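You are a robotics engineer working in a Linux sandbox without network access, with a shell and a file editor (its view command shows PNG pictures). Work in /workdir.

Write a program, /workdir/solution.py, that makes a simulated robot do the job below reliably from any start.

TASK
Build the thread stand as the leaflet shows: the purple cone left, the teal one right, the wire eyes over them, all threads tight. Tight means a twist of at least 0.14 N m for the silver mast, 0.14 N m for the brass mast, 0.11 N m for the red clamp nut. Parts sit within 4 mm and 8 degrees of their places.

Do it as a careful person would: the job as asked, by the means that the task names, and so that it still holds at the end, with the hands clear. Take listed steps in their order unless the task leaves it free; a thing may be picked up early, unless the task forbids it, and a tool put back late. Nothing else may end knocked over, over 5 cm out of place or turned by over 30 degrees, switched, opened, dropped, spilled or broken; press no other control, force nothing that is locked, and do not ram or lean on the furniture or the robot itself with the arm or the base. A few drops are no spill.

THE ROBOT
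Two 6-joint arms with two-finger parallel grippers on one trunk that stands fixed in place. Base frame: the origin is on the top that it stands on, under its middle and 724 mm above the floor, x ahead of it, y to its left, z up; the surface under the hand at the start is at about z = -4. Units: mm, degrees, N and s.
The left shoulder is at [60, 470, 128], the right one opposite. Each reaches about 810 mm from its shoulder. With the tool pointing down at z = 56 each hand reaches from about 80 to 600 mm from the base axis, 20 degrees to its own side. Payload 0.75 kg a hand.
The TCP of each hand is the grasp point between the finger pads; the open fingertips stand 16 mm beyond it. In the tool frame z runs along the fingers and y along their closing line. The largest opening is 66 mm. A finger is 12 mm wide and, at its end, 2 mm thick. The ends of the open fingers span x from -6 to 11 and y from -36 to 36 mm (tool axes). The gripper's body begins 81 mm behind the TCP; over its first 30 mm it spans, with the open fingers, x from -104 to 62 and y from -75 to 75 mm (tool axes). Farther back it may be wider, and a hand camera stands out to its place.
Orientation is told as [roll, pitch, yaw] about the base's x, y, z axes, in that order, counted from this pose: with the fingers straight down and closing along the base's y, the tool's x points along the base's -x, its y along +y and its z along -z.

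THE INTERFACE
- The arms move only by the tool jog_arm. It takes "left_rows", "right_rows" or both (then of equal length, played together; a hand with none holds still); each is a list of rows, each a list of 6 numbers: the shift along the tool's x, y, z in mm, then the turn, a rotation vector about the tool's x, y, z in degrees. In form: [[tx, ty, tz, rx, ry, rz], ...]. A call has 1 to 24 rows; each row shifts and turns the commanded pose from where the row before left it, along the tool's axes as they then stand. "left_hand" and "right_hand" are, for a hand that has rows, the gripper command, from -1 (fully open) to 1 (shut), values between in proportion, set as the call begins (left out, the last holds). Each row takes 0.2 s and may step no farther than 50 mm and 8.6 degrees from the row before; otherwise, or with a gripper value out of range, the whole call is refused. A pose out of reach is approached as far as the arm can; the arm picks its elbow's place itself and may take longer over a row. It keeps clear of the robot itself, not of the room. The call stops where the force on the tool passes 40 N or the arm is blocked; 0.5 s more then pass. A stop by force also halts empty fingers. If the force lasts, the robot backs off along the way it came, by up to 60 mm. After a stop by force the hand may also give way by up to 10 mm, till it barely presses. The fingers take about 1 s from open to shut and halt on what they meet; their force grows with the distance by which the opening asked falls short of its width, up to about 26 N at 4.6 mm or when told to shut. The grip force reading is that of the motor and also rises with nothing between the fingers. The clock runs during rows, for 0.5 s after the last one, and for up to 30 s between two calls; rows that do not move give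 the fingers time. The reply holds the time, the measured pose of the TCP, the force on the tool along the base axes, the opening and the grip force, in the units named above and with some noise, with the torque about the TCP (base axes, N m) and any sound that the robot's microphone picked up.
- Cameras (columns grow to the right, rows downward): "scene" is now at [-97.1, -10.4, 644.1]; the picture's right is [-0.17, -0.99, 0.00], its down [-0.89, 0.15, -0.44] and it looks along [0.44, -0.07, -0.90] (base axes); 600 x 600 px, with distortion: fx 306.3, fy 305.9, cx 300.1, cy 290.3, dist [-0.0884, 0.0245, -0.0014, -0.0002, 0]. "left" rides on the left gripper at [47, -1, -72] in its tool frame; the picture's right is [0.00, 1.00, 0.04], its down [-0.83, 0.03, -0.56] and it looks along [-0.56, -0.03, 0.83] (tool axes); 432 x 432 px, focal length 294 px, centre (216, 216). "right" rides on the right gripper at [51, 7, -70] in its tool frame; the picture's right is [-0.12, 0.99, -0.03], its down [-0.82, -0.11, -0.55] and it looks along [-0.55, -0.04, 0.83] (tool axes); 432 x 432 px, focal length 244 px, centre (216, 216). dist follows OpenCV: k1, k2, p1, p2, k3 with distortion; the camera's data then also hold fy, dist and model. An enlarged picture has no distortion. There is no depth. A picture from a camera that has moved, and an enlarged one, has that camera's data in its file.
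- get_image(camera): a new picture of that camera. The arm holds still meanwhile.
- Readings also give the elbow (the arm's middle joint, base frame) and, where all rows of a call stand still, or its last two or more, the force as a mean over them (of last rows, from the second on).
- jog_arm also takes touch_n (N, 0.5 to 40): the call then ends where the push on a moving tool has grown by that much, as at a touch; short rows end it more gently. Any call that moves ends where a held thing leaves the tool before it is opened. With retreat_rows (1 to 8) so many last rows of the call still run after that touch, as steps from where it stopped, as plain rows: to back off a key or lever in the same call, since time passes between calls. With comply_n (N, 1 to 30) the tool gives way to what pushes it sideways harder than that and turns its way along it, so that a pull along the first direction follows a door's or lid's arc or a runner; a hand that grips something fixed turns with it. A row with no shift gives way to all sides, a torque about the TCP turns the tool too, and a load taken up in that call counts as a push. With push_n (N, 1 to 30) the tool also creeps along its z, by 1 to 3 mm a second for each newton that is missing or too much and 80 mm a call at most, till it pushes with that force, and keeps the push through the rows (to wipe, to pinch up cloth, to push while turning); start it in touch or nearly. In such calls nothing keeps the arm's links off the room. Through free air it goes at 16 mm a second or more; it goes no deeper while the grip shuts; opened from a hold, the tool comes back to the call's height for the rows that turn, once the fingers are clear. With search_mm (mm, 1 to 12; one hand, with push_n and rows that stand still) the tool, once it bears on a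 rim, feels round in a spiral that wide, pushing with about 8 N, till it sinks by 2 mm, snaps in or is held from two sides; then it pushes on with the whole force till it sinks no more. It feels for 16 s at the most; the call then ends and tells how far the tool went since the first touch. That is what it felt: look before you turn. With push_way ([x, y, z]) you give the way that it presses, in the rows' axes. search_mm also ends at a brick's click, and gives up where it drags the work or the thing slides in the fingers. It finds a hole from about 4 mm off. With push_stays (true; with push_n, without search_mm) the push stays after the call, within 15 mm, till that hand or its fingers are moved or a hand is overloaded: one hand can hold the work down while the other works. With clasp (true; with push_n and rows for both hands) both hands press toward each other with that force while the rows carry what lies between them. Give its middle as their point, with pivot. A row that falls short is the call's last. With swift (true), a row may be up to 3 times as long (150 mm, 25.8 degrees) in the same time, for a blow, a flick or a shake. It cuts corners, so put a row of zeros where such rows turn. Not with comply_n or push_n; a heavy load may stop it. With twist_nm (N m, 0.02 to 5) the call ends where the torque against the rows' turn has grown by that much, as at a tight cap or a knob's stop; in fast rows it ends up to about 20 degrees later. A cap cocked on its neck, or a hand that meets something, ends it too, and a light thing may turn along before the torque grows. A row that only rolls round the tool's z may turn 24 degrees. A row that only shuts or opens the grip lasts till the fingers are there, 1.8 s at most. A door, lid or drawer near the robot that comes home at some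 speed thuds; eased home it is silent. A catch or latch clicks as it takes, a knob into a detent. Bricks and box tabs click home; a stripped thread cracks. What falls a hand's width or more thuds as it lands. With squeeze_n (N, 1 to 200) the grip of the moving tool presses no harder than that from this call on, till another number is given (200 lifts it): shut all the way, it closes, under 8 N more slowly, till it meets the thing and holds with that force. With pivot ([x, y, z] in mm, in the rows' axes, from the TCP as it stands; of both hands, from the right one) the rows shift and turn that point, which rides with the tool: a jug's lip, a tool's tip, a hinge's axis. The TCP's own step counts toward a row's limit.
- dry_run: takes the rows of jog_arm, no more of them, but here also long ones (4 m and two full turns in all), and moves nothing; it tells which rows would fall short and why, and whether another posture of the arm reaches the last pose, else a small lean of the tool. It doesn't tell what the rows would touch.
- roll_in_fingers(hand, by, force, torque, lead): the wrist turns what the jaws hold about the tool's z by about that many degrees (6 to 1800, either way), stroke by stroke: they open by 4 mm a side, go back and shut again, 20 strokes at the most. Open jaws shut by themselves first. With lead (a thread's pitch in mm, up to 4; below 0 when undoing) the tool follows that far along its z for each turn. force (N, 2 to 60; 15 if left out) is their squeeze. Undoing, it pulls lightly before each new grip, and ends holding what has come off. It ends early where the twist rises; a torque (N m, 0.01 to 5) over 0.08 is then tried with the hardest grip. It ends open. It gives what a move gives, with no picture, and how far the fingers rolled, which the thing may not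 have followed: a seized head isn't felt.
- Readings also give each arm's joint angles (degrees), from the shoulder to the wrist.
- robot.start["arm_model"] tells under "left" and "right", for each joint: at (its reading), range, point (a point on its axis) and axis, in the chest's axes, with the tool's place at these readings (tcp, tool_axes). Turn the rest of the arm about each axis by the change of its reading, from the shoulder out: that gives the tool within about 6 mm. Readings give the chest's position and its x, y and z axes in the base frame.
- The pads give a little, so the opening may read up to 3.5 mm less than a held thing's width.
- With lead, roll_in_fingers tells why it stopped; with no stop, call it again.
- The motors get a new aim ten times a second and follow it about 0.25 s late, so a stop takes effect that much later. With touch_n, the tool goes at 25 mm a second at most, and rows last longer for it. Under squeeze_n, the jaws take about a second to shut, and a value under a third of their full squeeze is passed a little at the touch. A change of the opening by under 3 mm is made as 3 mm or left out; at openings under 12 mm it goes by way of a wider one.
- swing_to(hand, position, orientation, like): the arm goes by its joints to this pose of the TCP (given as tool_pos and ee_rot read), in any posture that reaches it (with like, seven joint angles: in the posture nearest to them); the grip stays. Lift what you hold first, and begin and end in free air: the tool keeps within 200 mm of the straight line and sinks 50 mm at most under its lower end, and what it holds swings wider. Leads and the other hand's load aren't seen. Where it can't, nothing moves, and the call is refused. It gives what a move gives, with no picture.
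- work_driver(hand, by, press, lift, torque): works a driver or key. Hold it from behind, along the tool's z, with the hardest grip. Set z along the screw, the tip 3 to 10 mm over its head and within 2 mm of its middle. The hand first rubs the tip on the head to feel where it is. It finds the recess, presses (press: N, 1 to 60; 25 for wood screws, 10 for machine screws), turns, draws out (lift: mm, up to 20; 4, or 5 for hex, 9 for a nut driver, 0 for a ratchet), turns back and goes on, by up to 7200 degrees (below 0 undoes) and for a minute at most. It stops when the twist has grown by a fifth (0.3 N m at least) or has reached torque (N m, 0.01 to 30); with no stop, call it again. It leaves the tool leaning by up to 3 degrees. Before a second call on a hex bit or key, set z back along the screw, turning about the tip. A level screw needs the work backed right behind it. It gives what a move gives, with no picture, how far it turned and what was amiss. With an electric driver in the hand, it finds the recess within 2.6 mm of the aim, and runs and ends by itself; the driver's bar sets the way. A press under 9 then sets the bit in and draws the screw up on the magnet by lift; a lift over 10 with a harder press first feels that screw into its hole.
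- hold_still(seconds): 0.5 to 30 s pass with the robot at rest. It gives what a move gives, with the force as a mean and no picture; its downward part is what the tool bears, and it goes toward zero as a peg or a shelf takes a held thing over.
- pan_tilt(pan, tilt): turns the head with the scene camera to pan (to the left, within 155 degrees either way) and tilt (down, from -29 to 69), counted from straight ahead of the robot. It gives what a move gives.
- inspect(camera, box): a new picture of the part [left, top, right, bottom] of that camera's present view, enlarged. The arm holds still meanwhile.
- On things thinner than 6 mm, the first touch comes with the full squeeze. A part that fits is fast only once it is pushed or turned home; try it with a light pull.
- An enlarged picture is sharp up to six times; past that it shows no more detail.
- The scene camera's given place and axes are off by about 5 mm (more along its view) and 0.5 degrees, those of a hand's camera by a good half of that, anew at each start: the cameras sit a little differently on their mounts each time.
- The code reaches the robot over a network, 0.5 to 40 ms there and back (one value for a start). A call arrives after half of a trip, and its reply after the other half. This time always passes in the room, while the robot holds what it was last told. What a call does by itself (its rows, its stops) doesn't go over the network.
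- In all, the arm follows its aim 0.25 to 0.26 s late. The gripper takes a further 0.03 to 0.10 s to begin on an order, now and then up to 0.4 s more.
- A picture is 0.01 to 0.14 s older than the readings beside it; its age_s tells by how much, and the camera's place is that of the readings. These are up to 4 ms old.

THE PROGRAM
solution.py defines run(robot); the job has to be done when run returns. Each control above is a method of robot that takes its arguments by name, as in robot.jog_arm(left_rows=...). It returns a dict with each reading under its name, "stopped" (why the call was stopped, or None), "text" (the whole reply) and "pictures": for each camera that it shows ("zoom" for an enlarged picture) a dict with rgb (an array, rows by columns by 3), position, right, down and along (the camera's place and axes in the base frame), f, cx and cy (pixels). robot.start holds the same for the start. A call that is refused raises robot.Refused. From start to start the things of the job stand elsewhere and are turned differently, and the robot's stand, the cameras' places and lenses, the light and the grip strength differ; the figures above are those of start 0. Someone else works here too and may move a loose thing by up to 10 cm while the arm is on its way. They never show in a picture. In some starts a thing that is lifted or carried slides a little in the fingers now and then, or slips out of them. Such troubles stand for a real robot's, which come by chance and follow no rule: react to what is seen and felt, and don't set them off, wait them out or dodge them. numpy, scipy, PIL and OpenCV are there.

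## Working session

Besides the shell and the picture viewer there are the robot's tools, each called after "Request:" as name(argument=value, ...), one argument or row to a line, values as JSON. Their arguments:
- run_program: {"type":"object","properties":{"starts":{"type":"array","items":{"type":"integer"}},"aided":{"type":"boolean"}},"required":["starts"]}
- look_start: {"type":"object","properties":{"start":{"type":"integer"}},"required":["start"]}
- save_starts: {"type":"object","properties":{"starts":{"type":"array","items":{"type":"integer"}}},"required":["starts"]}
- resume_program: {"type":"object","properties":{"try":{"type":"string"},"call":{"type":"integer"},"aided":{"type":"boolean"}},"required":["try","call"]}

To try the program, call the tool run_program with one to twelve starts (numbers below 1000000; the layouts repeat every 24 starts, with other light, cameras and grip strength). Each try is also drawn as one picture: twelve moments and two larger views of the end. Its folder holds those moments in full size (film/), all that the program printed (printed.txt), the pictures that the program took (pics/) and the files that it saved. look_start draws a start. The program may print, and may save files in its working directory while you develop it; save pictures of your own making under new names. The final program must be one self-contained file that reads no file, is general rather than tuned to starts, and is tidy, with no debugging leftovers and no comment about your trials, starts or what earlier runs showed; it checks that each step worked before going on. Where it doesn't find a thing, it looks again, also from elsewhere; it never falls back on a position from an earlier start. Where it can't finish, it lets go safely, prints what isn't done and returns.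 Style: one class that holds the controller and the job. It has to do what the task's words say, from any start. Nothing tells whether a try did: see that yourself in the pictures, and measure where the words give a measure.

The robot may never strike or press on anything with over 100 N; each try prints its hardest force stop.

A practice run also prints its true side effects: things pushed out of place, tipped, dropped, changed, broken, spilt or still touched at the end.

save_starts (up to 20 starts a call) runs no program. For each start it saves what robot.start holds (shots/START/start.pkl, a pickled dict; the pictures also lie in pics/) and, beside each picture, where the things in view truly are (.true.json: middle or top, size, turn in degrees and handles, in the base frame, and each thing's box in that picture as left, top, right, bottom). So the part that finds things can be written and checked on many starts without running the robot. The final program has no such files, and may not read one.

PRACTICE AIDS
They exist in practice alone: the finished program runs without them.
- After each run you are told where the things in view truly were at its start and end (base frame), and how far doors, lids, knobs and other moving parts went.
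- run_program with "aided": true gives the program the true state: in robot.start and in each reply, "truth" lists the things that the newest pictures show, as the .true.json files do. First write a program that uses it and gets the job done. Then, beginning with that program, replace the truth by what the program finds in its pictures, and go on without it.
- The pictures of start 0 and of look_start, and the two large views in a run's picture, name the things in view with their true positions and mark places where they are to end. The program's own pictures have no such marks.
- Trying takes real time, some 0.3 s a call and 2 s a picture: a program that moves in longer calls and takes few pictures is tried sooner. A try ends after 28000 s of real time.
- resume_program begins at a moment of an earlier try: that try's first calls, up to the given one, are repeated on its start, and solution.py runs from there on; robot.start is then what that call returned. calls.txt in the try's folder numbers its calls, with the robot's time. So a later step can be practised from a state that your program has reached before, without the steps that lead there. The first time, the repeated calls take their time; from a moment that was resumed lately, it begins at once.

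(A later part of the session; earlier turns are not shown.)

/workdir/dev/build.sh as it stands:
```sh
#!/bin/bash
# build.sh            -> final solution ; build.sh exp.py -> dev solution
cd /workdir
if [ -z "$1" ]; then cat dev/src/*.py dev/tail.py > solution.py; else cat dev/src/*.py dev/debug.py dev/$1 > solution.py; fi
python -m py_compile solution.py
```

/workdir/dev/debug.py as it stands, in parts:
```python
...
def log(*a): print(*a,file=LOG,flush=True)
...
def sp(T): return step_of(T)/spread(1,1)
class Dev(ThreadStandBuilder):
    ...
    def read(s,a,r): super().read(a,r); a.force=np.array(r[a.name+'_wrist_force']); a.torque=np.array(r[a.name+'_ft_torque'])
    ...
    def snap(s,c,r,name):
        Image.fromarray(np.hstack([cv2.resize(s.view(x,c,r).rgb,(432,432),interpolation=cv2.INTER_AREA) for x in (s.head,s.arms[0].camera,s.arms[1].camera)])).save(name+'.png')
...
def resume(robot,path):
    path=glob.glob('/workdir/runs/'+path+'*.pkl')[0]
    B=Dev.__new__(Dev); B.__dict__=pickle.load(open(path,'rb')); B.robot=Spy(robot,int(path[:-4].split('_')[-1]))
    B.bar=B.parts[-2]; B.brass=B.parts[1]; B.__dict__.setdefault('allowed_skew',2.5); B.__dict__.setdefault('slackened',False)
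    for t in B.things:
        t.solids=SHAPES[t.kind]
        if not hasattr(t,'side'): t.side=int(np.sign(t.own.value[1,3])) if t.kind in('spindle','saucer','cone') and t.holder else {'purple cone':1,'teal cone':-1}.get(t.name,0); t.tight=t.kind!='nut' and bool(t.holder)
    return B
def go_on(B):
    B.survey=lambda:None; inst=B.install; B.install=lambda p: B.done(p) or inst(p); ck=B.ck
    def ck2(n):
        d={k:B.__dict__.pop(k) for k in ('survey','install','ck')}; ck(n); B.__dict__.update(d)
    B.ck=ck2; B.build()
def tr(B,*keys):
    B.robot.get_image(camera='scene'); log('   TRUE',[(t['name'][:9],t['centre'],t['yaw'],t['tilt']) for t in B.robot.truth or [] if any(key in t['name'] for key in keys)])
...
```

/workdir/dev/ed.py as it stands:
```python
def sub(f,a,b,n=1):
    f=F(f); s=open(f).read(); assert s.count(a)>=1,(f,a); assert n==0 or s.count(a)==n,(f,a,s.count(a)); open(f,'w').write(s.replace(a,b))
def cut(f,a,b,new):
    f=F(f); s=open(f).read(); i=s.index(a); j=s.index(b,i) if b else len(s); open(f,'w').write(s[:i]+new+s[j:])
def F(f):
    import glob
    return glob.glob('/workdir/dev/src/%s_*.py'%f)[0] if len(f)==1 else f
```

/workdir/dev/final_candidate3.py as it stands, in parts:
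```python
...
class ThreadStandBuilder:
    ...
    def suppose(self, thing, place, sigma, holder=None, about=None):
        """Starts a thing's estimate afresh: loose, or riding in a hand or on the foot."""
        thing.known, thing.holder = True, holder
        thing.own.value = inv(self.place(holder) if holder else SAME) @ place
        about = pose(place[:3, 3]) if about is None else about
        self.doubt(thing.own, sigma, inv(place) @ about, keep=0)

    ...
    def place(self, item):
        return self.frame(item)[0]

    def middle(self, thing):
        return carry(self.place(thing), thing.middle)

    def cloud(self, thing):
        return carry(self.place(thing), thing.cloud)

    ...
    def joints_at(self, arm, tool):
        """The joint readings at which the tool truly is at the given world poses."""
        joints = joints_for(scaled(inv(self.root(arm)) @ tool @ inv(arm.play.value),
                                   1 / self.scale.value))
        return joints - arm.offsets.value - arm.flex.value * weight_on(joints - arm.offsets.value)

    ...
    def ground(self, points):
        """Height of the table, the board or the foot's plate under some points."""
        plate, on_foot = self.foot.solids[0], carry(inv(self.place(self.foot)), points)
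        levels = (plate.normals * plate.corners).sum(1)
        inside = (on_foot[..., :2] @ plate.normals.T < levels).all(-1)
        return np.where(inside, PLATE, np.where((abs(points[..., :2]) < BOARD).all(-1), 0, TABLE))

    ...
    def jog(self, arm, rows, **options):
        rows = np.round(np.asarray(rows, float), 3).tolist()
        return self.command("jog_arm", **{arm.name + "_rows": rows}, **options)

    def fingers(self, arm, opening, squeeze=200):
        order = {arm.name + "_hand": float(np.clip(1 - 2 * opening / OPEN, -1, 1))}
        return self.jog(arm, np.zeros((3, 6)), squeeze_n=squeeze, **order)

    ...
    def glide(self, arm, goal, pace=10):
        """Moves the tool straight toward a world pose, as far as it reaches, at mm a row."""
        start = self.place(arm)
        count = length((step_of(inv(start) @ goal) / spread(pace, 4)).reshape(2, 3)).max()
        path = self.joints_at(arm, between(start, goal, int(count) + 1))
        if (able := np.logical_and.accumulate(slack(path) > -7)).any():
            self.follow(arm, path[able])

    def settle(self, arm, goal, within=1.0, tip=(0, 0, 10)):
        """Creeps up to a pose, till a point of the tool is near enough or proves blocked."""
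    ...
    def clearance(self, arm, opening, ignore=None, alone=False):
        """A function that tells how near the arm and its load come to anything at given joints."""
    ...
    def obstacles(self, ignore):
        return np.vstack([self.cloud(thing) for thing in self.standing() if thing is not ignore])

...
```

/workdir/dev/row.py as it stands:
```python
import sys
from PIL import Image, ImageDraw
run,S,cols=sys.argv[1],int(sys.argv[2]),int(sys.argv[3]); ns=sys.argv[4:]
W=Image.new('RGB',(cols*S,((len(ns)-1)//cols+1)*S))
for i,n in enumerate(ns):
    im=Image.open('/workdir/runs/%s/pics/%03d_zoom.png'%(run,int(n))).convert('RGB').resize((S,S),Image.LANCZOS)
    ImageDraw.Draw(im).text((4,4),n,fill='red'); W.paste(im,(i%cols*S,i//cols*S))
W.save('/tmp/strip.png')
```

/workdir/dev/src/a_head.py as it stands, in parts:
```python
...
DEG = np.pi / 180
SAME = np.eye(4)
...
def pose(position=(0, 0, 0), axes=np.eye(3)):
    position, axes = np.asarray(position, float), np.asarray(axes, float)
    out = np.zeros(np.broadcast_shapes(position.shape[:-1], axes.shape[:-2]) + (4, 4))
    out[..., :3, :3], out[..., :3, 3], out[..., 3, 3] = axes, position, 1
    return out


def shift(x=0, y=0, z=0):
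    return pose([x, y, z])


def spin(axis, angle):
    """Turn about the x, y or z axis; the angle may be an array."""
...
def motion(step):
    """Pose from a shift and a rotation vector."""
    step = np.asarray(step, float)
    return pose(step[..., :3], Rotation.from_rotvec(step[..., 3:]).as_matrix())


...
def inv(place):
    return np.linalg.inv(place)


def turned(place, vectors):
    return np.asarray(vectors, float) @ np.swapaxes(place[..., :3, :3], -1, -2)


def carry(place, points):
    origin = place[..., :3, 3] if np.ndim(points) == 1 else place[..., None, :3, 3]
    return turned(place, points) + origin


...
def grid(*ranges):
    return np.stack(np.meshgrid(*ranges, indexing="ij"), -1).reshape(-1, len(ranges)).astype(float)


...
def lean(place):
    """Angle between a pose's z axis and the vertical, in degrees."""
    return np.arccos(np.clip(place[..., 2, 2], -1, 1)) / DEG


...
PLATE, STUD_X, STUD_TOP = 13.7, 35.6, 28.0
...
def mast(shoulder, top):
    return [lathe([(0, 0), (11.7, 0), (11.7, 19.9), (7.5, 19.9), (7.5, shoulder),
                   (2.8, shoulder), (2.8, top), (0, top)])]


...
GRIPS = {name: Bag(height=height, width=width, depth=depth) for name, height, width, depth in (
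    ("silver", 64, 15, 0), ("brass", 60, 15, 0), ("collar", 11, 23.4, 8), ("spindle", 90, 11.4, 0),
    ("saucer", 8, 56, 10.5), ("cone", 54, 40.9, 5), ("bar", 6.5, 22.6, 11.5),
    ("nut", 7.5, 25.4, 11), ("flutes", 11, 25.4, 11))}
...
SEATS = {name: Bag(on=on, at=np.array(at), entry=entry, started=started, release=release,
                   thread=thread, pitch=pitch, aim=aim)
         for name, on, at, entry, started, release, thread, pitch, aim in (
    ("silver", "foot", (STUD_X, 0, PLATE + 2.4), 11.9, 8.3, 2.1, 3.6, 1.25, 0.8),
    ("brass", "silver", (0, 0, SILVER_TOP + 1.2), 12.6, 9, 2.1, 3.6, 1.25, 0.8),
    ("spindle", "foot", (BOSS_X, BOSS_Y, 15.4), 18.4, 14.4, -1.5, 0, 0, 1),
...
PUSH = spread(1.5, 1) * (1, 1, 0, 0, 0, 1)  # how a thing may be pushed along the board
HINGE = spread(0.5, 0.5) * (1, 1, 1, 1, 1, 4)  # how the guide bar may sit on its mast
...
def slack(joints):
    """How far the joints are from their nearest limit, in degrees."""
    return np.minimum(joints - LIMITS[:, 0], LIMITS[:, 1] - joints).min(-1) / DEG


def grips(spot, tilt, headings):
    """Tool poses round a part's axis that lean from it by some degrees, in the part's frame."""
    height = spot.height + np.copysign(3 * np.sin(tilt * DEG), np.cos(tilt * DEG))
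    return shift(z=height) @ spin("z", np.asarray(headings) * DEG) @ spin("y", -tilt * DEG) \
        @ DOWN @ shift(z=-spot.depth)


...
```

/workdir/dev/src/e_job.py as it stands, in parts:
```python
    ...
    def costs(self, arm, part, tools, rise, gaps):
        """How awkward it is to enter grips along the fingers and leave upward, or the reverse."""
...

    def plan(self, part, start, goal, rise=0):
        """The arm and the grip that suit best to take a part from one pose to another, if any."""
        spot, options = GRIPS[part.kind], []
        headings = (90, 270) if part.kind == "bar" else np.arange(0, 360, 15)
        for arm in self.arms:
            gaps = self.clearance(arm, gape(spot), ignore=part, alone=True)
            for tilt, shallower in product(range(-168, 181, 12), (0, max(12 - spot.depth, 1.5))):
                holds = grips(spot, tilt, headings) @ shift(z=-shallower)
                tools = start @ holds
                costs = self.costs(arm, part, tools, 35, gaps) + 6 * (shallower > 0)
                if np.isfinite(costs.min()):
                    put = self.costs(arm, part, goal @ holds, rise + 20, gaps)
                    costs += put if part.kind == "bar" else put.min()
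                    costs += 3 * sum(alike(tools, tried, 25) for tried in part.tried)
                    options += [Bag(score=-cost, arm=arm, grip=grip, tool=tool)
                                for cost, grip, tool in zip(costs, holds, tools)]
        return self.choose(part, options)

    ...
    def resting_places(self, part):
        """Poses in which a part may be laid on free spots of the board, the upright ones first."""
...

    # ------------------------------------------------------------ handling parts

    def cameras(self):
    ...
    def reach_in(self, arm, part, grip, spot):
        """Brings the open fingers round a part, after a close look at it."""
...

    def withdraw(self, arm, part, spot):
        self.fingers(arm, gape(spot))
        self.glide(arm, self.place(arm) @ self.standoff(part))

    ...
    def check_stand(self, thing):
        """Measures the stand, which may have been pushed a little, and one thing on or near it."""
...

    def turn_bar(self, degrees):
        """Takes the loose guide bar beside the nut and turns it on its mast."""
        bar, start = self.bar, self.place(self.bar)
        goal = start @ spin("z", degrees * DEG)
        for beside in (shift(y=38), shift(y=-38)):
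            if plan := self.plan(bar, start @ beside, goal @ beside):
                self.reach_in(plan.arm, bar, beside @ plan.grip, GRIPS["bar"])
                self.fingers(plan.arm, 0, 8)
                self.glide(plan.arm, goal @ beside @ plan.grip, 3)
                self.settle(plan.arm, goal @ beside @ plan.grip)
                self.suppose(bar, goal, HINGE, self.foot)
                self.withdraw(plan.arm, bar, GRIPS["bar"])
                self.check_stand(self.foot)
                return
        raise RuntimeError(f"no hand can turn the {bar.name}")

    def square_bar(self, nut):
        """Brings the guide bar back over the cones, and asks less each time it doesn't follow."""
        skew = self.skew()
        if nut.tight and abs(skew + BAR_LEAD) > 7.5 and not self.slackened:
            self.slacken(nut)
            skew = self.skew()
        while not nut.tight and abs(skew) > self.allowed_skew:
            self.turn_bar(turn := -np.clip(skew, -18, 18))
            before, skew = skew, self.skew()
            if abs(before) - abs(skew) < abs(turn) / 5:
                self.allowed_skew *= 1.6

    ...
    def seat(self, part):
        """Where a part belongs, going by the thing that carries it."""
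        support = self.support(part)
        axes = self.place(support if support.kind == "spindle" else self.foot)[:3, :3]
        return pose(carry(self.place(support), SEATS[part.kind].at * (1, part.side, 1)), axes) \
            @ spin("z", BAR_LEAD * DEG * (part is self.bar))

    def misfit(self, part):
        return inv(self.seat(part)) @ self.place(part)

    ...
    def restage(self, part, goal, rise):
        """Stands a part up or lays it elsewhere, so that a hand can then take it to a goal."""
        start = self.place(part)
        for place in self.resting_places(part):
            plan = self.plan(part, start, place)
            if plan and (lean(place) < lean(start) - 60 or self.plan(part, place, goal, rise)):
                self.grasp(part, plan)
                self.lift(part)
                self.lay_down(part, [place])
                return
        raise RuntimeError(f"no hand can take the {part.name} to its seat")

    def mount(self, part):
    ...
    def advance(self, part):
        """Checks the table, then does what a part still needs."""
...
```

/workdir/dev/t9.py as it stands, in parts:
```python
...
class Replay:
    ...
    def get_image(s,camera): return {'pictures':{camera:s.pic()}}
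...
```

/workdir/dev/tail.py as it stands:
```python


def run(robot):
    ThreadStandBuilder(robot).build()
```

View /workdir/runs/052_start139/film.png

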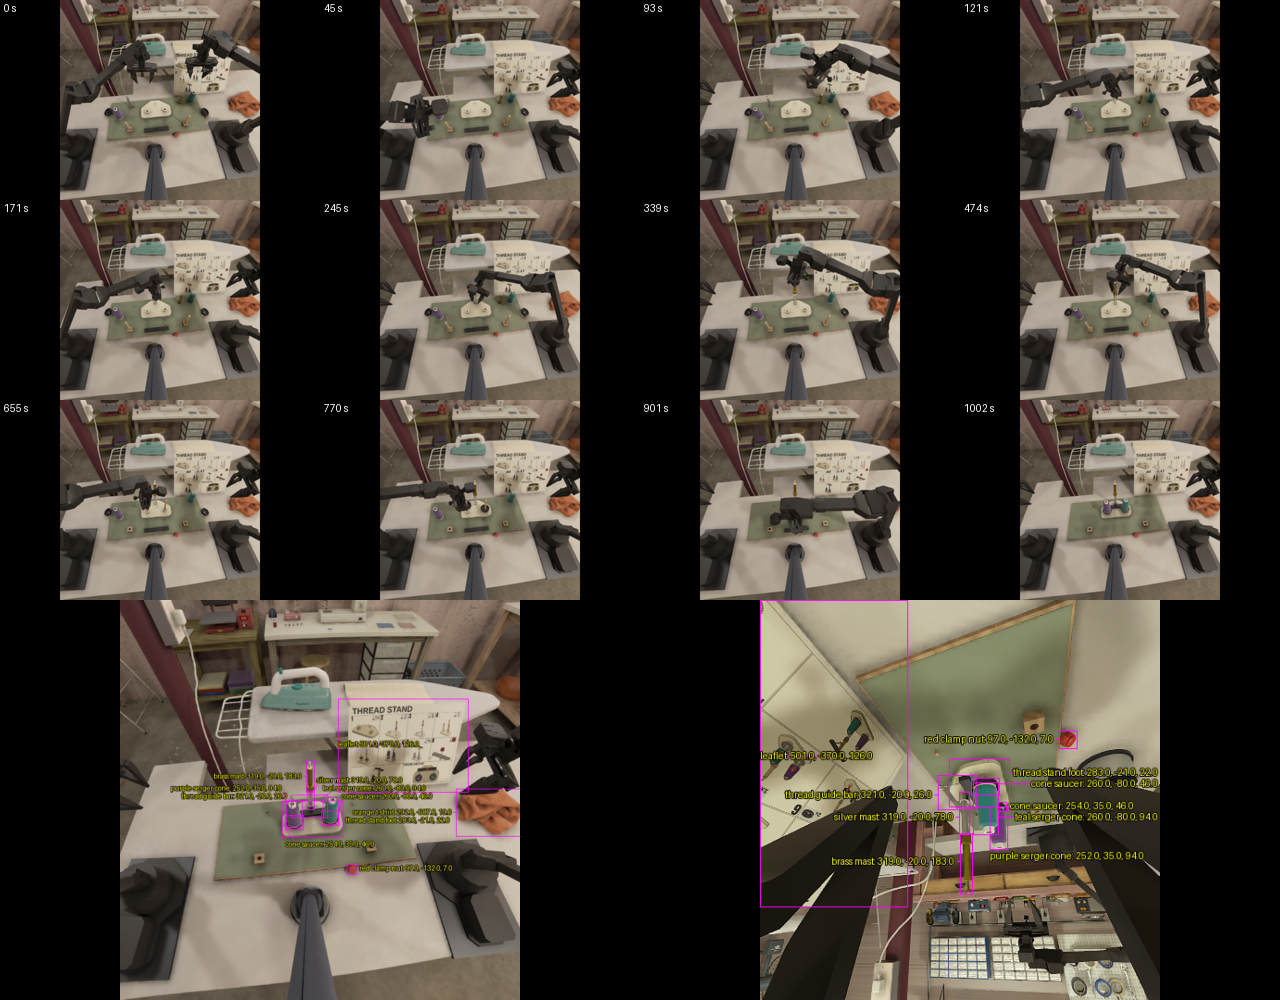

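```bash
cd /workdir; python dev/row.py 052_start139 430 3 918 919 920 980 981 982 926 927 928
```

```text
(no output)
```

View /tmp/strip.png

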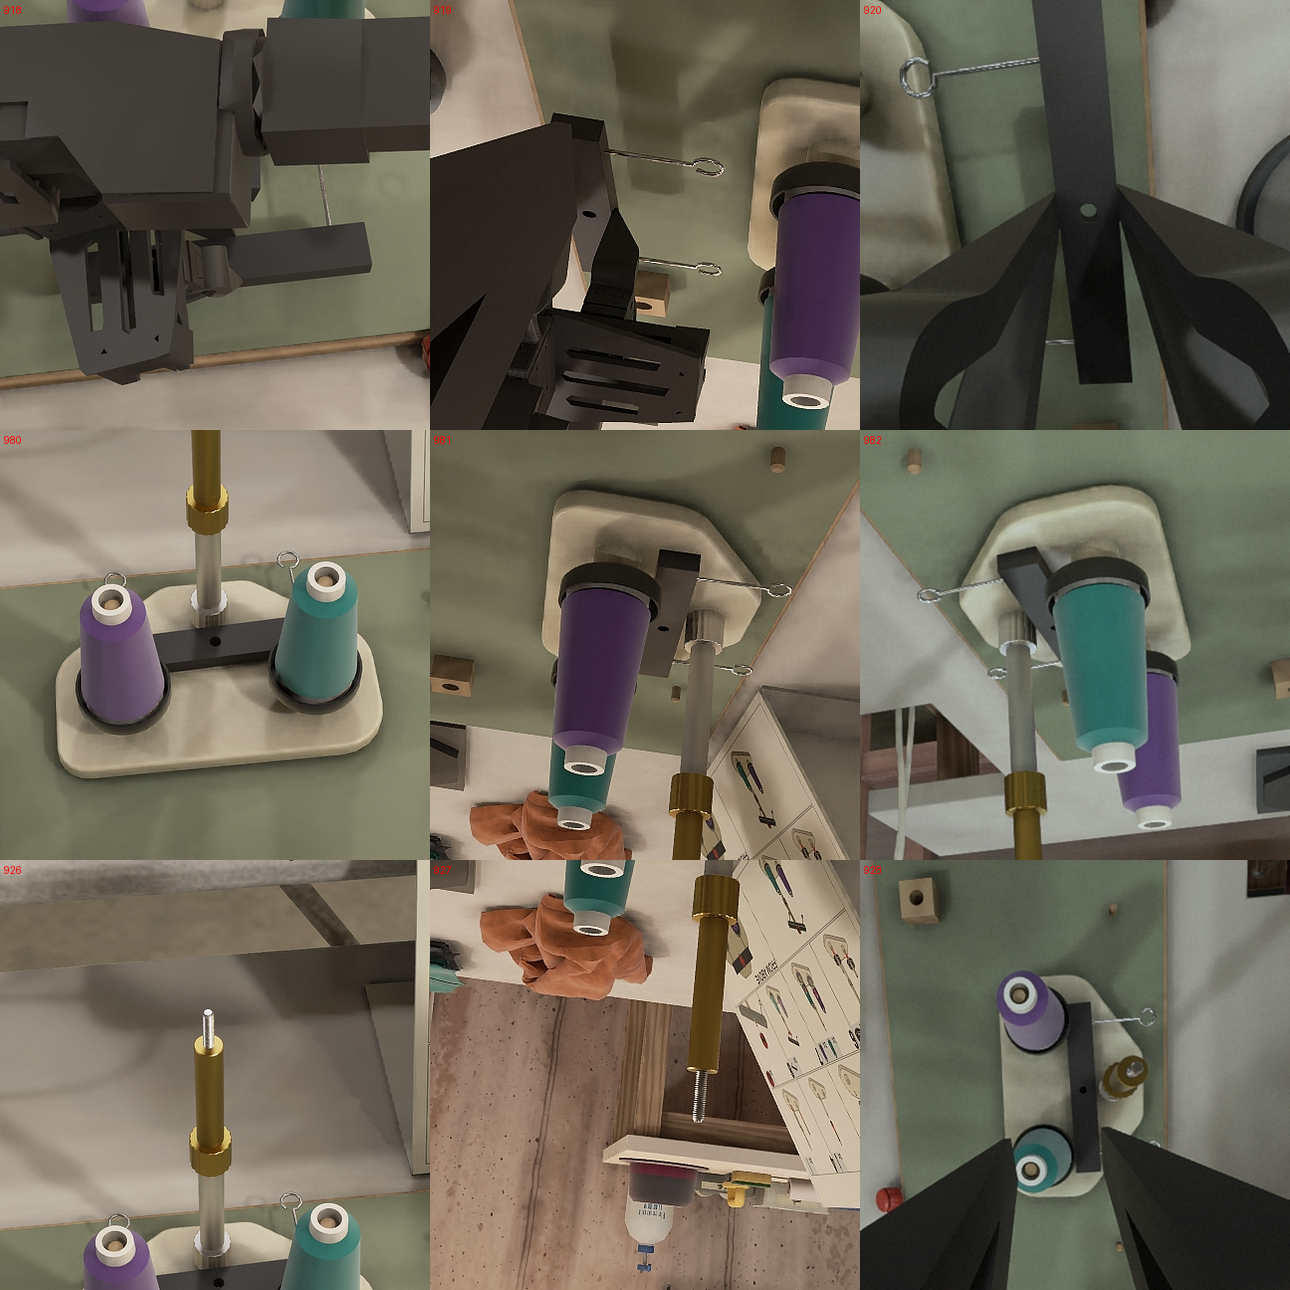

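```bash
cd /workdir; grep -h "== guide bar" runs/051*/log.txt; grep -l "left the fingers" runs/*/printed.txt | while read f; do echo "$f: $(grep -h 'left the fingers' $f | sed 's/Mishap: the //; s/ has left the fingers.//' | tr '\n' ',')"; done; ls dev; sed -n 1,40p dev/tools.py
```

```text
== guide bar #882 t=913 cpu=125
== guide bar #806 t=862 cpu=113
== guide bar #967 t=984 cpu=123
== guide bar #992 t=1038 cpu=158
== guide bar #849 t=895 cpu=123
== guide bar #927 t=877 cpu=130
== guide bar #1030 t=985 cpu=121
runs/024_start30/printed.txt: teal cone,clamp nut,
runs/024_start39/printed.txt: guide bar,
runs/028_start48/printed.txt: purple cone,
runs/028_start67/printed.txt: guide bar,
runs/029_start11/printed.txt: brass mast,spindle,saucer,purple cone,
runs/029_start12/printed.txt: spindle,saucer,purple cone,
runs/029_start5/printed.txt: spindle,saucer,purple cone,guide bar,clamp nut,
runs/029_start7/printed.txt: brass mast,
runs/043_start120/printed.txt: guide bar,
runs/045_start133/printed.txt: guide bar,
runs/052_start139/printed.txt: guide bar,
__pycache__
a1.py
b0.py
ba.py
ba2.py
build.sh
collect.py
debug.py
drop.py
ed.py
final_candidate1.py
final_candidate2.py
final_candidate3.py
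ft.py
full.py
k1.py
k2.py
k3.py
k_008_start0.pkl
k_008_start3.pkl
kin.py
lg.sh
load.py
row.py
shapes0.py
sl.py
src
src_v1
src_v2
src_v3
strip.py
strokes.py
sv.py
sv2.py
sv3.py
t1.py
t10.py
t11.py
t2.py
t3.py
t3.sh
t4.py
t5.py
t6.py
t7.py
t8.py
t9.py
tail.py
tools.py
vis.py
which.txt
x1.py
x10.py
x11.py
x12.py
x13.py
x14.py
x15.py
x2.py
x3.py
x4.py
x5.py
x6.py
x7.py
x8.py
x9.py
# exec'd after the solution source: offline robot + overlays
import pickle,glob,sys,time
from PIL import Image
np.set_printoptions(precision=1,suppress=True,linewidth=200)
class Offline:
    class Refused(Exception): pass
    def __init__(s,f):
        st,r,s.truth,s.pics=pickle.load(open(f,'rb'))
        s.start=dict(r,pictures={c:s.pics[c][0] for c in s.pics}); s.n=0
        s.truth=s.truth+[t for t in st['truth'] if not any(t['name']==u['name'] and np.linalg.norm(np.subtract(t.get('centre',0),u.get('centre',0)))<120 for u in s.truth)]
    def get_image(s,camera): return {'pictures':{camera:s.pics[camera][0]}}
    def inspect(s,camera,box):
        s.n+=1
        p=s.pics[camera][0]; n=len(p['rgb']); k=n/(box[2]-box[0]); m=(np.array(box[:2])+box[2:])/2
        ray=(m-[p['cx'],p['cy']])/p['f']; r0=ray.copy()
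        for _ in range(8): ray=r0/(1+np.dot(p.get('dist',(0,0))[:2],(ray@ray)**np.array([1,2])))
        f=p['f']*k; c=n/2-f*ray; best=None
        srcs=sorted([z for z in s.pics[camera] if 'dist' not in z],key=lambda z:z['f'])
        def warp(z):
            a=f/z['f']; im=z['rgb'] if a>.8 else cv2.GaussianBlur(z['rgb'],(0,0),.4/a)
            M=np.array([[a,0,c[0]-.5-a*(z['cx']-.5)],[0,a,c[1]-.5-a*(z['cy']-.5)]])
            return cv2.warpAffine(im,M,(n,n),flags=cv2.INTER_CUBIC,borderMode=cv2.BORDER_REPLICATE).astype(np.float32),cv2.warpAffine(np.minimum(cv2.distanceTransform(np.pad(np.ones((n-2,n-2),np.uint8),1),cv2.DIST_C,3)/25,1),M,(n,n))[...,None]
        out=warp(srcs[0])[0]
        for z in srcs[1:]:
            if z['f']>1.8*f: continue
            im,w=warp(z)
            if w.sum()>100: out+=w*(im*(out*w).sum((0,1))/(im*w).sum((0,1))-out)
        q={kk:v for kk,v in p.items() if kk not in('dist','fy')}; q.update(rgb=out.clip(0,255).astype(np.uint8),f=f,cx=c[0],cy=c[1])
        return {'pictures':{'zoom':q}}
def overlay(B,v,size=None,label=''):
    k=2; im=cv2.resize(v.rgb,None,fx=k,fy=k,interpolation=cv2.INTER_CUBIC)
    O=B.outlines([v],[t for t in B.things if t.known]); B.project(O)
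    for o in O:
        _,off,st,_,fine,_=measure(o,1); hit=(np.minimum(2*st,1)*(abs(off.T)<1.8*fine).T).max(1)
        for u,h in zip((pixels(v,o.local)+.5)*k-.5,hit): cv2.circle(im,tuple(int(x) for x in np.rint(u*8)),13,(0,255,0) if h>.5 else (255,0,255),-1,cv2.LINE_AA,3)
    if size: im=cv2.resize(im,(size,size),interpolation=cv2.INTER_AREA)
    cv2.putText(im,label,(4,16),0,.5,(255,255,0),1,cv2.LINE_AA)
    return im
def sheet(ims,cols,out='/workdir/pics/m.png'):
    ims=list(ims)
```

```bash
cd /workdir; cp -r dev/src dev/src_v4; grep -H "== guide bar" runs/051*/log.txt | cut -c1-60; cat dev/load.py; cat > dev/g1.py <<'E'
import glob,os,pickle,time,sys
os.chdir('/tmp')
exec(''.join(open(f).read() for f in sorted(glob.glob('/workdir/dev/src/*.py')))+open('/workdir/dev/debug.py').read())
class R:
    start={}; Refused=KeyError
    def dry_run(s,**k): return {'text':'ok'}
def load(p):
    B=resume(R(),p)
    for a in B.arms: a.joints=a.rest.copy(); a.opening=66
    return B
if __name__=='__main__':
    B=load('051_start122/ck_882'); bar=B.bar
    start=B.place(B.foot)@shift(11.5,0,PLATE)@spin('z',np.pi)
    B.suppose(bar,start,PUSH)
    for arm in B.arms:
      for op in (40.6,32):
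        gaps=B.clearance(arm,op,ignore=bar,alone=True)
        print(arm.name,op)
        for y in (20,30,40,56,62,68,72):
            row=[]
            for tilt in range(0,85,12):
                tools=start@shift(y=-arm.side*y)@grips(GRIPS['bar'],tilt,(90,270)); tools=np.vstack([tools,start@shift(y=-arm.side*y)@grips(GRIPS['bar'],-tilt,(90,270))])
                j=B.joints_at(arm,tools); g=np.where(slack(j)>0,gaps(j),-99); row.append(g.max())
            print(y,np.array(row))
E
python dev/g1.py
```

```text
runs/051_start122/log.txt:== guide bar #882 t=913 cpu=125
runs/051_start128/log.txt:== guide bar #806 t=862 cpu=113
runs/051_start130/log.txt:== guide bar #967 t=984 cpu=123
runs/051_start130/log.txt:== guide bar #992 t=1038 cpu=158
runs/051_start132/log.txt:== guide bar #849 t=895 cpu=123
runs/051_start134/log.txt:== guide bar #927 t=877 cpu=130
runs/051_start136/log.txt:== guide bar #1030 t=985 cpu=121
import glob,os
os.environ['OPENBLAS_NUM_THREADS']='1'
exec(compile(''.join(open(f).read() for f in sorted(glob.glob('/workdir/dev/src/*.py'))),'SRC','exec'))
exec(open('/workdir/dev/tools.py').read())
left 40.6
20 [-20.6 -24.  -25.  -21.  -99.  -16.4 -19.  -39.5]
30 [-15.3 -25.2 -22.9 -15.7 -99.  -14.4 -19.  -82.6]
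40 [-24.4 -24.3 -19.  -14.5 -99.  -10.4 -19.  -82.6]
56 [-24.9 -23.3 -14.8 -14.1 -99.   -4.8 -19.  -82.6]
62 [-24.6 -19.9 -15.2  -9.9 -99.   -2.  -19.  -82.6]
68 [-22.8 -13.3 -14.7  -5.7  -2.3  -0.4 -19.  -82.6]
72 [-24.5 -14.1 -11.8  -2.2  -1.2  -0.2 -19.  -82.6]
left 32
20 [-20.6 -24.  -25.  -21.  -99.  -15.9 -19.  -39.5]
30 [-15.3 -25.2 -22.9 -15.4 -99.  -15.6 -19.  -82.6]
40 [-24.4 -24.3 -19.  -16.1 -99.  -10.3 -19.  -82.6]
56 [-24.9 -23.3 -16.  -13.  -99.   -2.8 -19.  -82.6]
62 [-24.6 -19.9 -14.3  -8.4 -99.   -1.8 -19.  -82.6]
68 [-22.8 -13.4 -13.1  -4.1  -2.7   0.8 -19.  -82.6]
72 [-24.5 -15.6 -10.4  -2.3   0.1   2.  -19.  -82.6]
right 40.6
20 [-19.6 -23.3 -15.7 -19.4 -16.3 -15.9 -19.  -39.5]
30 [-17.1 -24.2 -23.8 -15.8 -16.4 -15.8 -19.  -39.5]
40 [-25.1 -24.2 -17.5 -15.  -14.9  -9.9 -19.  -39.5]
56 [-24.2 -22.  -16.  -13.2  -7.1  -4.2 -19.  -39.5]
62 [-25.1 -16.1 -13.8  -8.8  -4.4  -2.9 -19.  -39.5]
68 [-23.6 -12.5 -14.1  -4.8  -1.5  -0.9 -19.  -39.5]
72 [-25.6 -14.9 -10.5  -1.5  -2.    1.  -19.  -39.5]
right 32
20 [-19.6 -23.3 -15.5 -19.4 -16.6 -15.4 -19.  -39.5]
30 [-17.1 -24.2 -23.8 -15.1 -15.  -16.1 -19.  -39.5]
40 [-25.1 -24.2 -17.5 -16.8 -15.2 -10.9 -19.  -39.5]
56 [-24.2 -22.  -17.2 -12.   -5.4  -2.7 -19.  -39.5]
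62 [-25.1 -16.1 -14.5  -7.9  -2.1  -1.3 -19.  -39.5]
68 [-23.6 -14.1 -12.6  -3.   -2.5   0.3 -19.  -39.5]
72 [-25.6 -16.   -9.4  -1.4   0.2   2.3 -19.  -39.5]
```

```bash
cd /workdir; cat dev/ed.py; cat > /tmp/e1.py <<'E'
exec(open('dev/ed.py').read())
sub('e','''    def plan(self, part, start, goal, rise=0):
''','''    def plan(self, part, start, goal, rise=0, lifted=True):
''')
sub('e','''costs = self.costs(arm, part, tools, 35, gaps) + 6''','''costs = self.costs(arm, part, tools, 35 * lifted, gaps) + 6''')
sub('e','''goal @ holds, rise + 20, gaps)''','''goal @ holds, rise + 20 * lifted, gaps)''')
sub('e','''    # ------------------------------------------------------------ handling parts
''','''    def roomier_place(self, part, beside):
        """The pose with the most room to which a straight pull at a spot can drag a part."""
        start, points = self.place(part), self.obstacles(part)
        points = points[points[:, 2] > self.cloud(part)[:, 2].min() + 3]
        others, pivot = cKDTree(points), pose((start @ beside)[:3, 3])

        def rubbing(places):
            return (others.query(carry(places, part.cloud), distance_upper_bound=3)[0] < 3).sum(-1)

        moves = grid(*[range(-60, 61, 6)] * 2, [0], [0], [0], np.arange(-40, 41, 8) * DEG)
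        for share in np.linspace(0.1, 1, 10):
            places = pivot @ motion(share * moves) @ inv(pivot) @ start
            free = rubbing(places) <= rubbing(start)
            moves, places = moves[free], places[free]
        middles = carry(places, part.middle)
        borne = self.ground(middles) == self.ground(self.middle(part))
        return places[(cKDTree(points[:, :2]).query(middles[:, :2])[0] * borne).argmax()]

    # ------------------------------------------------------------ handling parts
''')
E
python /tmp/e1.py; cat > dev/g2.py <<'E'
exec(open('/workdir/dev/g1.py').read().split("if __name__")[0])
B=load('051_start122/ck_882'); bar=B.bar; F=B.place(B.foot)
fit=SEATS['bar']; goal=B.seat(bar); rise=fit.entry
for x,y,yaw in [(11.5,0,180),(11,8,183),(6,-10,176),(2,5,180),(10,15,0)]:
    start=F@shift(x,y,PLATE)@spin('z',yaw*DEG); print('--',x,y,yaw)
    for k in range(3):
        B.suppose(bar,start,PUSH); t=time.time()
        P=B.plan(bar,start,goal,rise)
        if P: print('  direct',P.arm.name,180-lean(P.grip),P.score); break
        Q=next((p for p in B.resting_places(bar) if B.plan(bar,start,p) and B.plan(bar,p,goal,rise)),None)
        if Q is not None: print('  restage',sp(Q)); break
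        for e in (72,-72):
            b=shift(y=e); g=B.roomier_place(bar,b); P=B.plan(bar,start@b,g@b,lifted=False)
            print('  end',e,sp(inv(F)@g),P and (P.arm.name,180-lean(P.grip),P.score),'%.1fs'%(time.time()-t))
            if P: start=g; break
        else: break
E
python dev/g2.py
```

```text
def sub(f,a,b,n=1):
    f=F(f); s=open(f).read(); assert s.count(a)>=1,(f,a); assert n==0 or s.count(a)==n,(f,a,s.count(a)); open(f,'w').write(s.replace(a,b))
def cut(f,a,b,new):
    f=F(f); s=open(f).read(); i=s.index(a); j=s.index(b,i) if b else len(s); open(f,'w').write(s[:i]+new+s[j:])
def F(f):
    import glob
    return glob.glob('/workdir/dev/src/%s_*.py'%f)[0] if len(f)==1 else f
-- 11.5 0 180
  end 72 [  19.5  -64.6   13.7    0.     0.  -140. ] None 3.7s
  end -72 [ 21.1  59.2  13.7   0.    0.  148. ] ('left', np.float64(59.999999999999986), np.float64(-49.027552279448486)) 5.3s
  restage [ 34.4 244.4   0.    0.    0.   45. ]
-- 11 8 183
  end 72 [ 13.4  58.9  13.7   0.    0.  151. ] None 3.4s
  end -72 [ 14.1  59.2  13.7   0.    0.  151. ] ('left', np.float64(59.999999999999986), np.float64(-41.03181857678009)) 5.0s
  restage [ 34.4 244.4   0.    0.    0.   45. ]
-- 6 -10 176
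  end 72 [  18.8  -59.3   13.7    0.     0.  -144. ] None 3.6s
  end -72 [  15.1  -55.9   13.7    0.     0.  -152. ] None 4.9s
-- 2 5 180
  end 72 [  8.3 -43.   13.7   0.   -0.  180. ] None 3.3s
  end -72 [  8.3 -43.   13.7   0.   -0.  180. ] None 4.6s
-- 10 15 0
  end 72 [ 34.4  75.5  13.7  -0.    0.  -24. ] ('left', np.float64(36.0), np.float64(-15.419398403488614)) 3.9s
  direct left 36.0 -11.166688110873544
```

```bash
cd /workdir; cat > /tmp/e2.py <<'E'
exec(open('dev/ed.py').read())
sub('e','''        middles = carry(places, part.middle)
        borne = self.ground(middles) == self.ground(self.middle(part))
        return places[(cKDTree(points[:, :2]).query(middles[:, :2])[0] * borne).argmax()]
''','''        places = places[self.ground(carry(places, part.middle)) == self.ground(self.middle(part))]
        spots = carry(places, [(0, 0, 0), beside[:3, 3]])
        return places[cKDTree(points[:, :2]).query(spots[..., :2])[0].min(1).argmax()]
''')
cut('e','    def turn_bar(self, degrees):','    def square_bar','''    def turn_bar(self, degrees):
        """Takes the loose guide bar beside the nut and turns it on its mast."""
        goal = self.place(self.bar) @ spin("z", degrees * DEG)
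        if not any(self.slide(self.bar, shift(y=y), goal) for y in (38, -38)):
            raise RuntimeError(f"no hand can turn the {self.bar.name}")

''')
sub('e','''    def withdraw(self, arm, part, spot):''','''    def slide(self, part, beside, goal):
        """Grips a part off its middle and moves it on what it rests on; tells if a hand could."""
        spot = GRIPS[part.kind]
        if plan := self.plan(part, self.place(part) @ beside, goal @ beside, lifted=False):
            self.reach_in(plan.arm, part, beside @ plan.grip, spot)
            self.fingers(plan.arm, 0, 8)
            self.glide(plan.arm, goal @ beside @ plan.grip, 3)
            self.settle(plan.arm, goal @ beside @ plan.grip)
            self.suppose(part, goal, HINGE if part.holder else 2 * PUSH, part.holder)
            self.withdraw(plan.arm, part, spot)
            self.check_stand(self.foot)
        return plan is not None

    def withdraw(self, arm, part, spot):''')
sub('e','''                return
        raise RuntimeError(f"no hand can take the {part.name} to its seat")''','''                return
        spots = [shift(y=72), shift(y=-72)] if part is self.bar else [SAME]
        if not any(self.slide(part, spot, self.roomier_place(part, spot)) for spot in spots):
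            raise RuntimeError(f"no hand can take the {part.name} to its seat")''')
sub('e','''"""Stands a part up or lays it elsewhere, so that a hand can then take it to a goal."""''','''"""Stands a part up, lays it elsewhere or drags it free, so that it can reach a goal."""''')
E
python /tmp/e2.py; python dev/g2.py; cat > dev/x16.py <<'E'
class Late(Dev):
    def insert(s,part):
        if s.drops and s.drops[0][0]==part.kind:
            _,d=s.drops.pop(0); arm=part.holder
            s.glide(arm,pose(turned(s.place(s.foot),d))@s.place(arm))
            log('!  #%d DROP'%s.robot.n,part.name,s.misfit(part)[:3,3]); s.fingers(arm,min(arm.opening+7,66)); s.jog(arm,np.zeros((6,6)))
            tr(s,'guide','red clamp','foot'); s.snap(carry(s.place(s.foot),(0,0,50)),170,'drop_%d'%s.robot.n); s.fingers(arm,0)
        if not s.drops: log('!  ALL RECOVERED'); raise SystemExit
        super().insert(part)
    def install(s,p):
        s.n_fail=0; return super().install(p)
    def recover(s,p,a):
        s.n_fail=0 if s.last_drops!=len(s.drops) else s.n_fail+1; s.last_drops=len(s.drops)
        if s.n_fail>1: log('!  GIVE UP'); tr(s,'guide','red clamp','foot'); raise SystemExit
        super().recover(p,a)
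    def slide(s,p,b,g):
        r=super().slide(p,b,g); log('!  #%d slide'%s.robot.n,b[:3,3],sp(inv(s.place(s.foot))@g),r,sp(inv(s.place(s.foot))@s.place(p))); return r
def run(robot):
    B=resume(robot,'051_start122/ck_882'); B.__class__=Late; B.last_drops=-1
    for t in B.things: t.bouts=0
    B.drops=eval(open('/workdir/dev/drops.txt').read())
    try: go_on(B)
    except SystemExit: pass
E
echo "[('bar',(-20,0,0)),('bar',(-8,0,0)),('bar',(-35,0,0))]" > dev/drops.txt; dev/build.sh x16.py
```

```text
-- 11.5 0 180
  end 72 [   7.6  -18.7   13.7    0.     0.  -172. ] ('right', np.float64(59.999999999999986), np.float64(-50.09087823536383)) 3.3s
  end 72 [  33.5  -46.6   13.7    0.     0.  -148. ] ('right', np.float64(24.0), np.float64(-15.008531797092445)) 3.4s
  restage [ -4.4 244.4   0.    0.    0.  135. ]
-- 11 8 183
  end 72 [  11.2  -22.    13.7   -0.     0.  -177. ] ('right', np.float64(59.999999999999986), np.float64(-65.56350909340318)) 3.2s
  end 72 [  25.8  -40.9   13.7    0.     0.  -137. ] ('right', np.float64(11.999999999999972), np.float64(-39.001509634601454)) 3.4s
  restage [ -4.4 244.4   0.    0.    0.  135. ]
-- 6 -10 176
  end 72 [  18.4  -31.9   13.7    0.     0.  -160. ] ('right', np.float64(48.00000000000003), np.float64(-29.69325722054179)) 3.6s
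  end 72 [  40.7  -63.3   13.7    0.     0.  -120. ] None 4.7s
  end -72 [  38.   -52.1   13.7    0.     0.  -136. ] None 6.9s
-- 2 5 180
  end 72 [  8.1 -19.   13.7   0.   -0.  180. ] None 3.5s
  end -72 [  7.9  23.   13.7   0.   -0.  180. ] ('left', np.float64(59.999999999999986), np.float64(-57.603479259754415)) 4.9s
  end 72 [ 29.9  54.1  13.7   0.    0.  140. ] None 3.7s
  end -72 [ 29.7  52.3  13.7   0.    0.  148. ] ('left', np.float64(24.0), np.float64(-8.97683098582531)) 5.4s
  restage [ 34.4 244.4   0.    0.    0.   45. ]
-- 10 15 0
  end 72 [ 34.4  75.5  13.7  -0.    0.  -24. ] ('left', np.float64(36.0), np.float64(-15.419398403488614)) 4.3s
  direct left 36.0 -11.166688110873544
```

Request:
resume_program(
  try="051_start122",
  call=882,
  aided=true,
)

```text
start 122: the program ran to its end; ended at 1574 s after 308 calls; force stops 0; side effects: none; picture: runs/053_start122/film.png
truly, at the start (base frame, mm): thread guide bar middle [141.0, -95.0, 15.0], turned 102.0 degrees; wooden spindle middle [75.0, 82.0, 71.0], turned 73.0 degrees; cone saucer middle [187.0, 259.0, 15.0], turned -147.0 degrees; purple serger cone middle [195.0, 72.0, 62.0], turned 121.0 degrees; wooden spindle middle [185.0, -268.0, 71.0], turned 128.0 degrees; cone saucer middle [202.0, -330.0, 16.0], turned 50.0 degrees; teal serger cone middle [377.0, -313.0, 62.0], turned -160.0 degrees; silver mast middle [294.0, 89.0, 70.0], turned 43.0 degrees; brass mast middle [344.0, -186.0, 71.0], turned 105.0 degrees; red clamp nut middle [313.0, -358.0, 18.0], turned 90.0 degrees; thread stand foot middle [274.0, -61.0, 27.0], turned -76.0 degrees; thread stand parts board middle [228.0, -73.0, 13.0], turned -76.0 degrees; leaflet middle [555.0, -347.0, 130.0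], turned -75.0 degrees; iron heat dial middle [712.0, 54.0, 231.0], turned to 0.0 degrees (shut 0.0, open 270.0); iron middle [709.0, 67.0, 228.0], turned -76.0 degrees; orange t-shirt middle [411.0, -714.0, 23.0], its own corners (two of the hem, then the upper outer ends) [[430.0, -717.0, -2.0], [383.0, -669.0, -2.0], [353.0, -639.0, 2.0], [493.0, -768.0, -2.0]], the middle of its top edge [383.0, -603.0, -1.0], 24% lying open
truly, at the end (base frame, mm): thread guide bar middle [312.0, -53.0, 36.0], turned -77.0 degrees; cone saucer middle [233.0, -11.0, 52.0], turned 166.0 degrees; purple serger cone middle [234.0, -11.0, 101.0], turned 114.0 degrees; cone saucer middle [260.0, -127.0, 52.0], turned 69.0 degrees; teal serger cone middle [259.0, -126.0, 101.0], turned -62.0 degrees; silver mast middle [310.0, -54.0, 85.0], turned -54.0 degrees; brass mast middle [310.0, -53.0, 194.0], turned 23.0 degrees; red clamp nut middle [313.0, -357.0, 18.0], turned 90.0 degrees; leaflet middle [555.0, -347.0, 130.0], turned -75.0 degrees; thread stand parts board middle [228.0, -73.0, 13.0], turned -76.0 degrees; thread stand foot middle [274.0, -62.0, 27.0], turned -76.0 degrees; orange t-shirt middle [411.0, -714.0, 23.0], its own corners (two of the hem, then the upper outer ends) [[430.0, -717.0, -2.0], [383.0, -669.0, -2.0], [353.0, -639.0, 2.0], [493.0, -768.0, -2.0]], the middle of its top edge [383.0, -603.0, -1.0], 24% lying open
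truly, parts that move: iron heat dial turns from 0 (shut) to 270 (open) degrees: 0 at the start, 0 to 0 on the way, 0 at the end
Mishap: the guide bar is not seen in the fingers.
Mishap: the guide bar has left the fingers.
Mishap: the guide bar is not seen in the fingers.
Mishap: the guide bar has left the fingers.
Mishap: the guide bar is not where it was.
```

```bash
cd /workdir; grep -vE "look|settle" runs/053_start122/log.txt | cut -c1-210; python - <<'E'
import glob
from PIL import Image
import numpy as np
fs=sorted(glob.glob('/workdir/runs/053_start122/drop_*.png'),key=lambda f:int(f[:-4].split('_')[-1]))
Image.fromarray(np.vstack([np.array(Image.open(f).convert('RGB')) for f in fs])).save('/tmp/strip.png')
E
```

```text
== guide bar #882 t=914 cpu=1
+ plan guide bar right tilt 12 cost 9.0
    guide bar at [-196.8    6.9 -176.9] tilt [-0.3 -0.3] yaw 176.3 in hand [-2.9  0.3 19.1] [12.6 -0.5] F [-0.5 -0.7 -2.7]
!  #918 DROP guide bar [-19.9  -2.5  41. ]
!  #919 jog_arm: heard: thud
   TRUE [('thread gu', [279.0, -128.0, 31.0], -33.0, 0), ('red clamp', [313.0, -357.0, 18.0], 90.0, 0), ('thread st', [274.0, -62.0, 27.0], -76.0, 0)]
!  #928 weak guide bar 11%
!! #928 the guide bar is not seen in the fingers ['mount', 'insert', 'watch']
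== guide bar #928 t=964 cpu=8
!! #932 the guide bar has left the fingers ['mount', 'lift', 'glide', 'follow']
== guide bar #937 t=970 cpu=9
!  #952 find guide bar scene True 88% [ 35. -64.  20.] lean 1 
+ plan guide bar right tilt 48 cost 49.6
    guide bar at [ -27.5  -40.8 -162.1] tilt [-0.4  0. ] yaw 42.4 in hand [ 6.   0.1 19.7] [-42.4   0. ] F [ 0.  -0.4 -2.7]
!  #977 DROP guide bar [-8.1  0.8 37.7]
!  #978 jog_arm: heard: thud
   TRUE [('thread gu', [312.0, -53.0, 36.0], -77.0, 150), ('red clamp', [313.0, -357.0, 18.0], 90.0, 0), ('thread st', [274.0, -62.0, 27.0], -76.0, 0)]
!  #987 weak guide bar 15%
!! #987 the guide bar is not seen in the fingers ['mount', 'insert', 'watch']
== guide bar #987 t=1024 cpu=25
!! #991 the guide bar has left the fingers ['mount', 'lift', 'glide', 'follow']
== guide bar #996 t=1032 cpu=25
!  #1015 find guide bar scene False 36% [ 3. 28. 14.] lean 124 
!  #1019 find guide bar left False 0% [ 3. 28. 14.] lean 124 
!  #1024 find guide bar right False 44% [ 3. 28. 14.] lean 124 
!  #1037 find guide bar left False 0% [ 3. 28. 14.] lean 124 
!  #1050 find guide bar left False 0% [ 3. 28. 14.] lean 124 
!  #1063 find guide bar left False 0% [ 3. 28. 14.] lean 124 
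!  #1077 find guide bar left False 0% [ 3. 28. 14.] lean 124 
!  #1094 find guide bar left False 53% [ 3. 28. 14.] lean 124 
!  #1108 find guide bar right False 0% [ 3. 28. 14.] lean 124 
!  #1124 find guide bar right False 53% [ 3. 28. 14.] lean 124 
!  #1139 find guide bar right False 42% [ 3. 28. 14.] lean 124 
!  #1154 find guide bar right False 50% [ 3. 28. 14.] lean 124 
!  #1165 find guide bar left False 40% [ 3. 28. 14.] lean 124 
!  #1175 find guide bar right True 48% [-31. 452.  -6.] lean 3 
+ refused
+ refused
+ refused
+ refused
+ refused
+ refused
!  #1181 slide [ 0. 72.  0.] [-134.2  535.8  -11.2    1.    -3.1 -105.1] False [-69.3 427.5 -11.2   1.9  -2.3 -65.1]
+ refused
+ plan guide bar left tilt 24 cost 29.7
!  #1188 weak guide bar 11%
!  #1189 find guide bar left False 7% [-32. 443.  -5.] lean 2 was [-32. 443.  -5.]
!! #1189 the guide bar is not where it was ['mount', 'restage', '<genexpr>', 'slide', 'reach_in']
!  GIVE UP
   TRUE [('thread gu', [312.0, -53.0, 36.0], -77.0, 150), ('red clamp', [313.0, -357.0, 18.0], 90.0, 0), ('thread st', [274.0, -62.0, 27.0], -76.0, 0)]
```

View /tmp/strip.png

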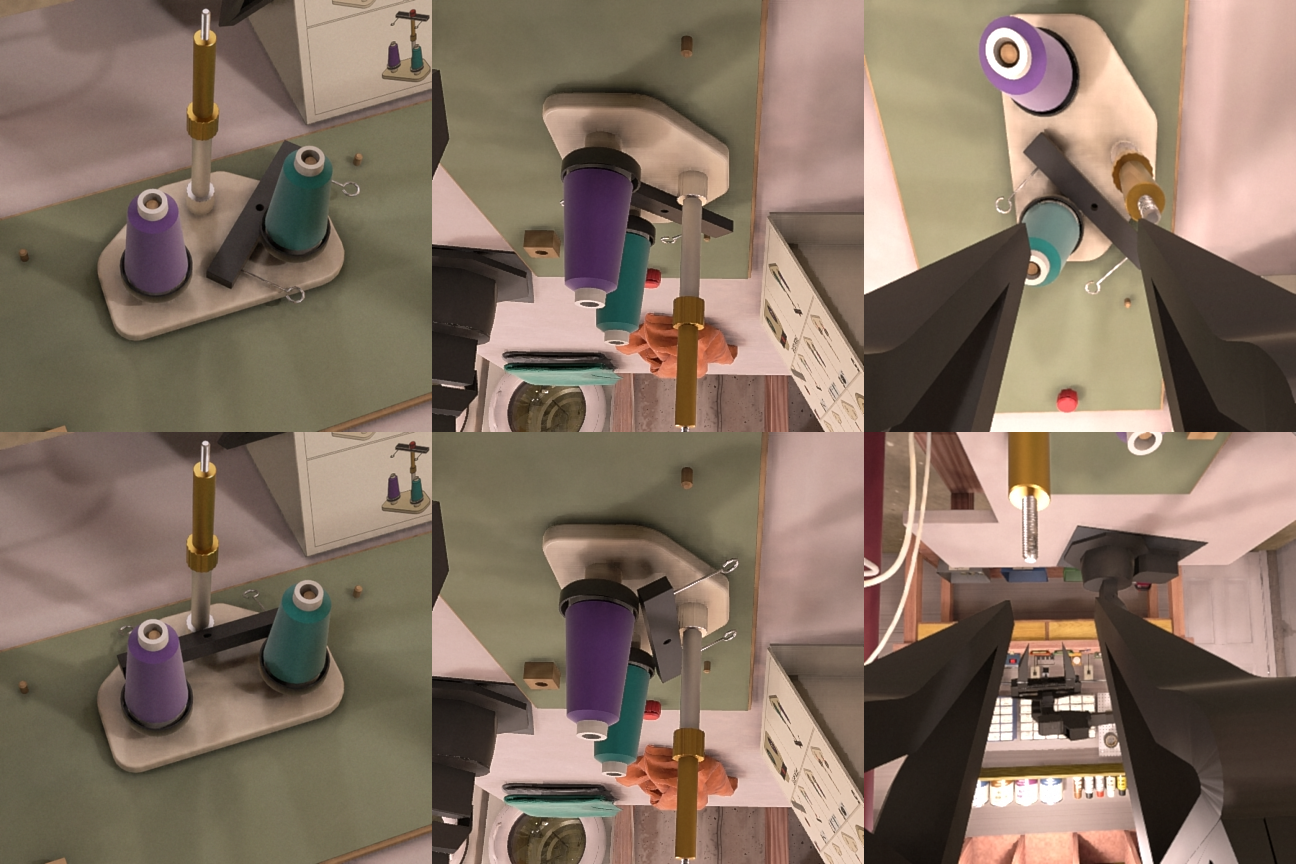

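```bash
cd /workdir; cat > dev/x17.py <<'E'
class Late(Dev):
    def insert(s,part):
        L=eval(open('/workdir/dev/drops.txt').read()); d=L.pop(0); open('/workdir/dev/drops.txt','w').write(repr(L)); arm=part.holder
        s.glide(arm,pose(turned(s.place(s.foot),d))@s.place(arm))
        m=s.misfit(part)[:3,3]; s.fingers(arm,min(arm.opening+7,66)); s.jog(arm,np.zeros((8,6)))
        s.robot.get_image(camera='scene'); T={k:t for k in ('guide','foot') for t in s.robot.truth if k in t['name']}
        s.snap(carry(s.place(s.foot),(0,0,50)),170,'drop_%d'%s.robot.n)
        print(m,'->',turned(spin('z',-(T['foot']['yaw']+90)*DEG),np.subtract(T['guide']['centre'],T['foot']['centre'])),T['guide']['yaw']-T['foot']['yaw'],T['guide']['tilt']); raise SystemExit
def run(robot):
    B=resume(robot,'051_start122/ck_882'); B.__class__=Late; B.pics=False; B.review=lambda:None; B.ck=lambda n:None
    try: B.advance(B.bar)
    except SystemExit: pass
E
echo "[(-35,0,0),(-14,3,0),(-3,0,0),(-55,0,0),(-26,2,0),(6,0,0)]" > dev/drops.txt; dev/build.sh x17.py
```

```text
(no output)
```

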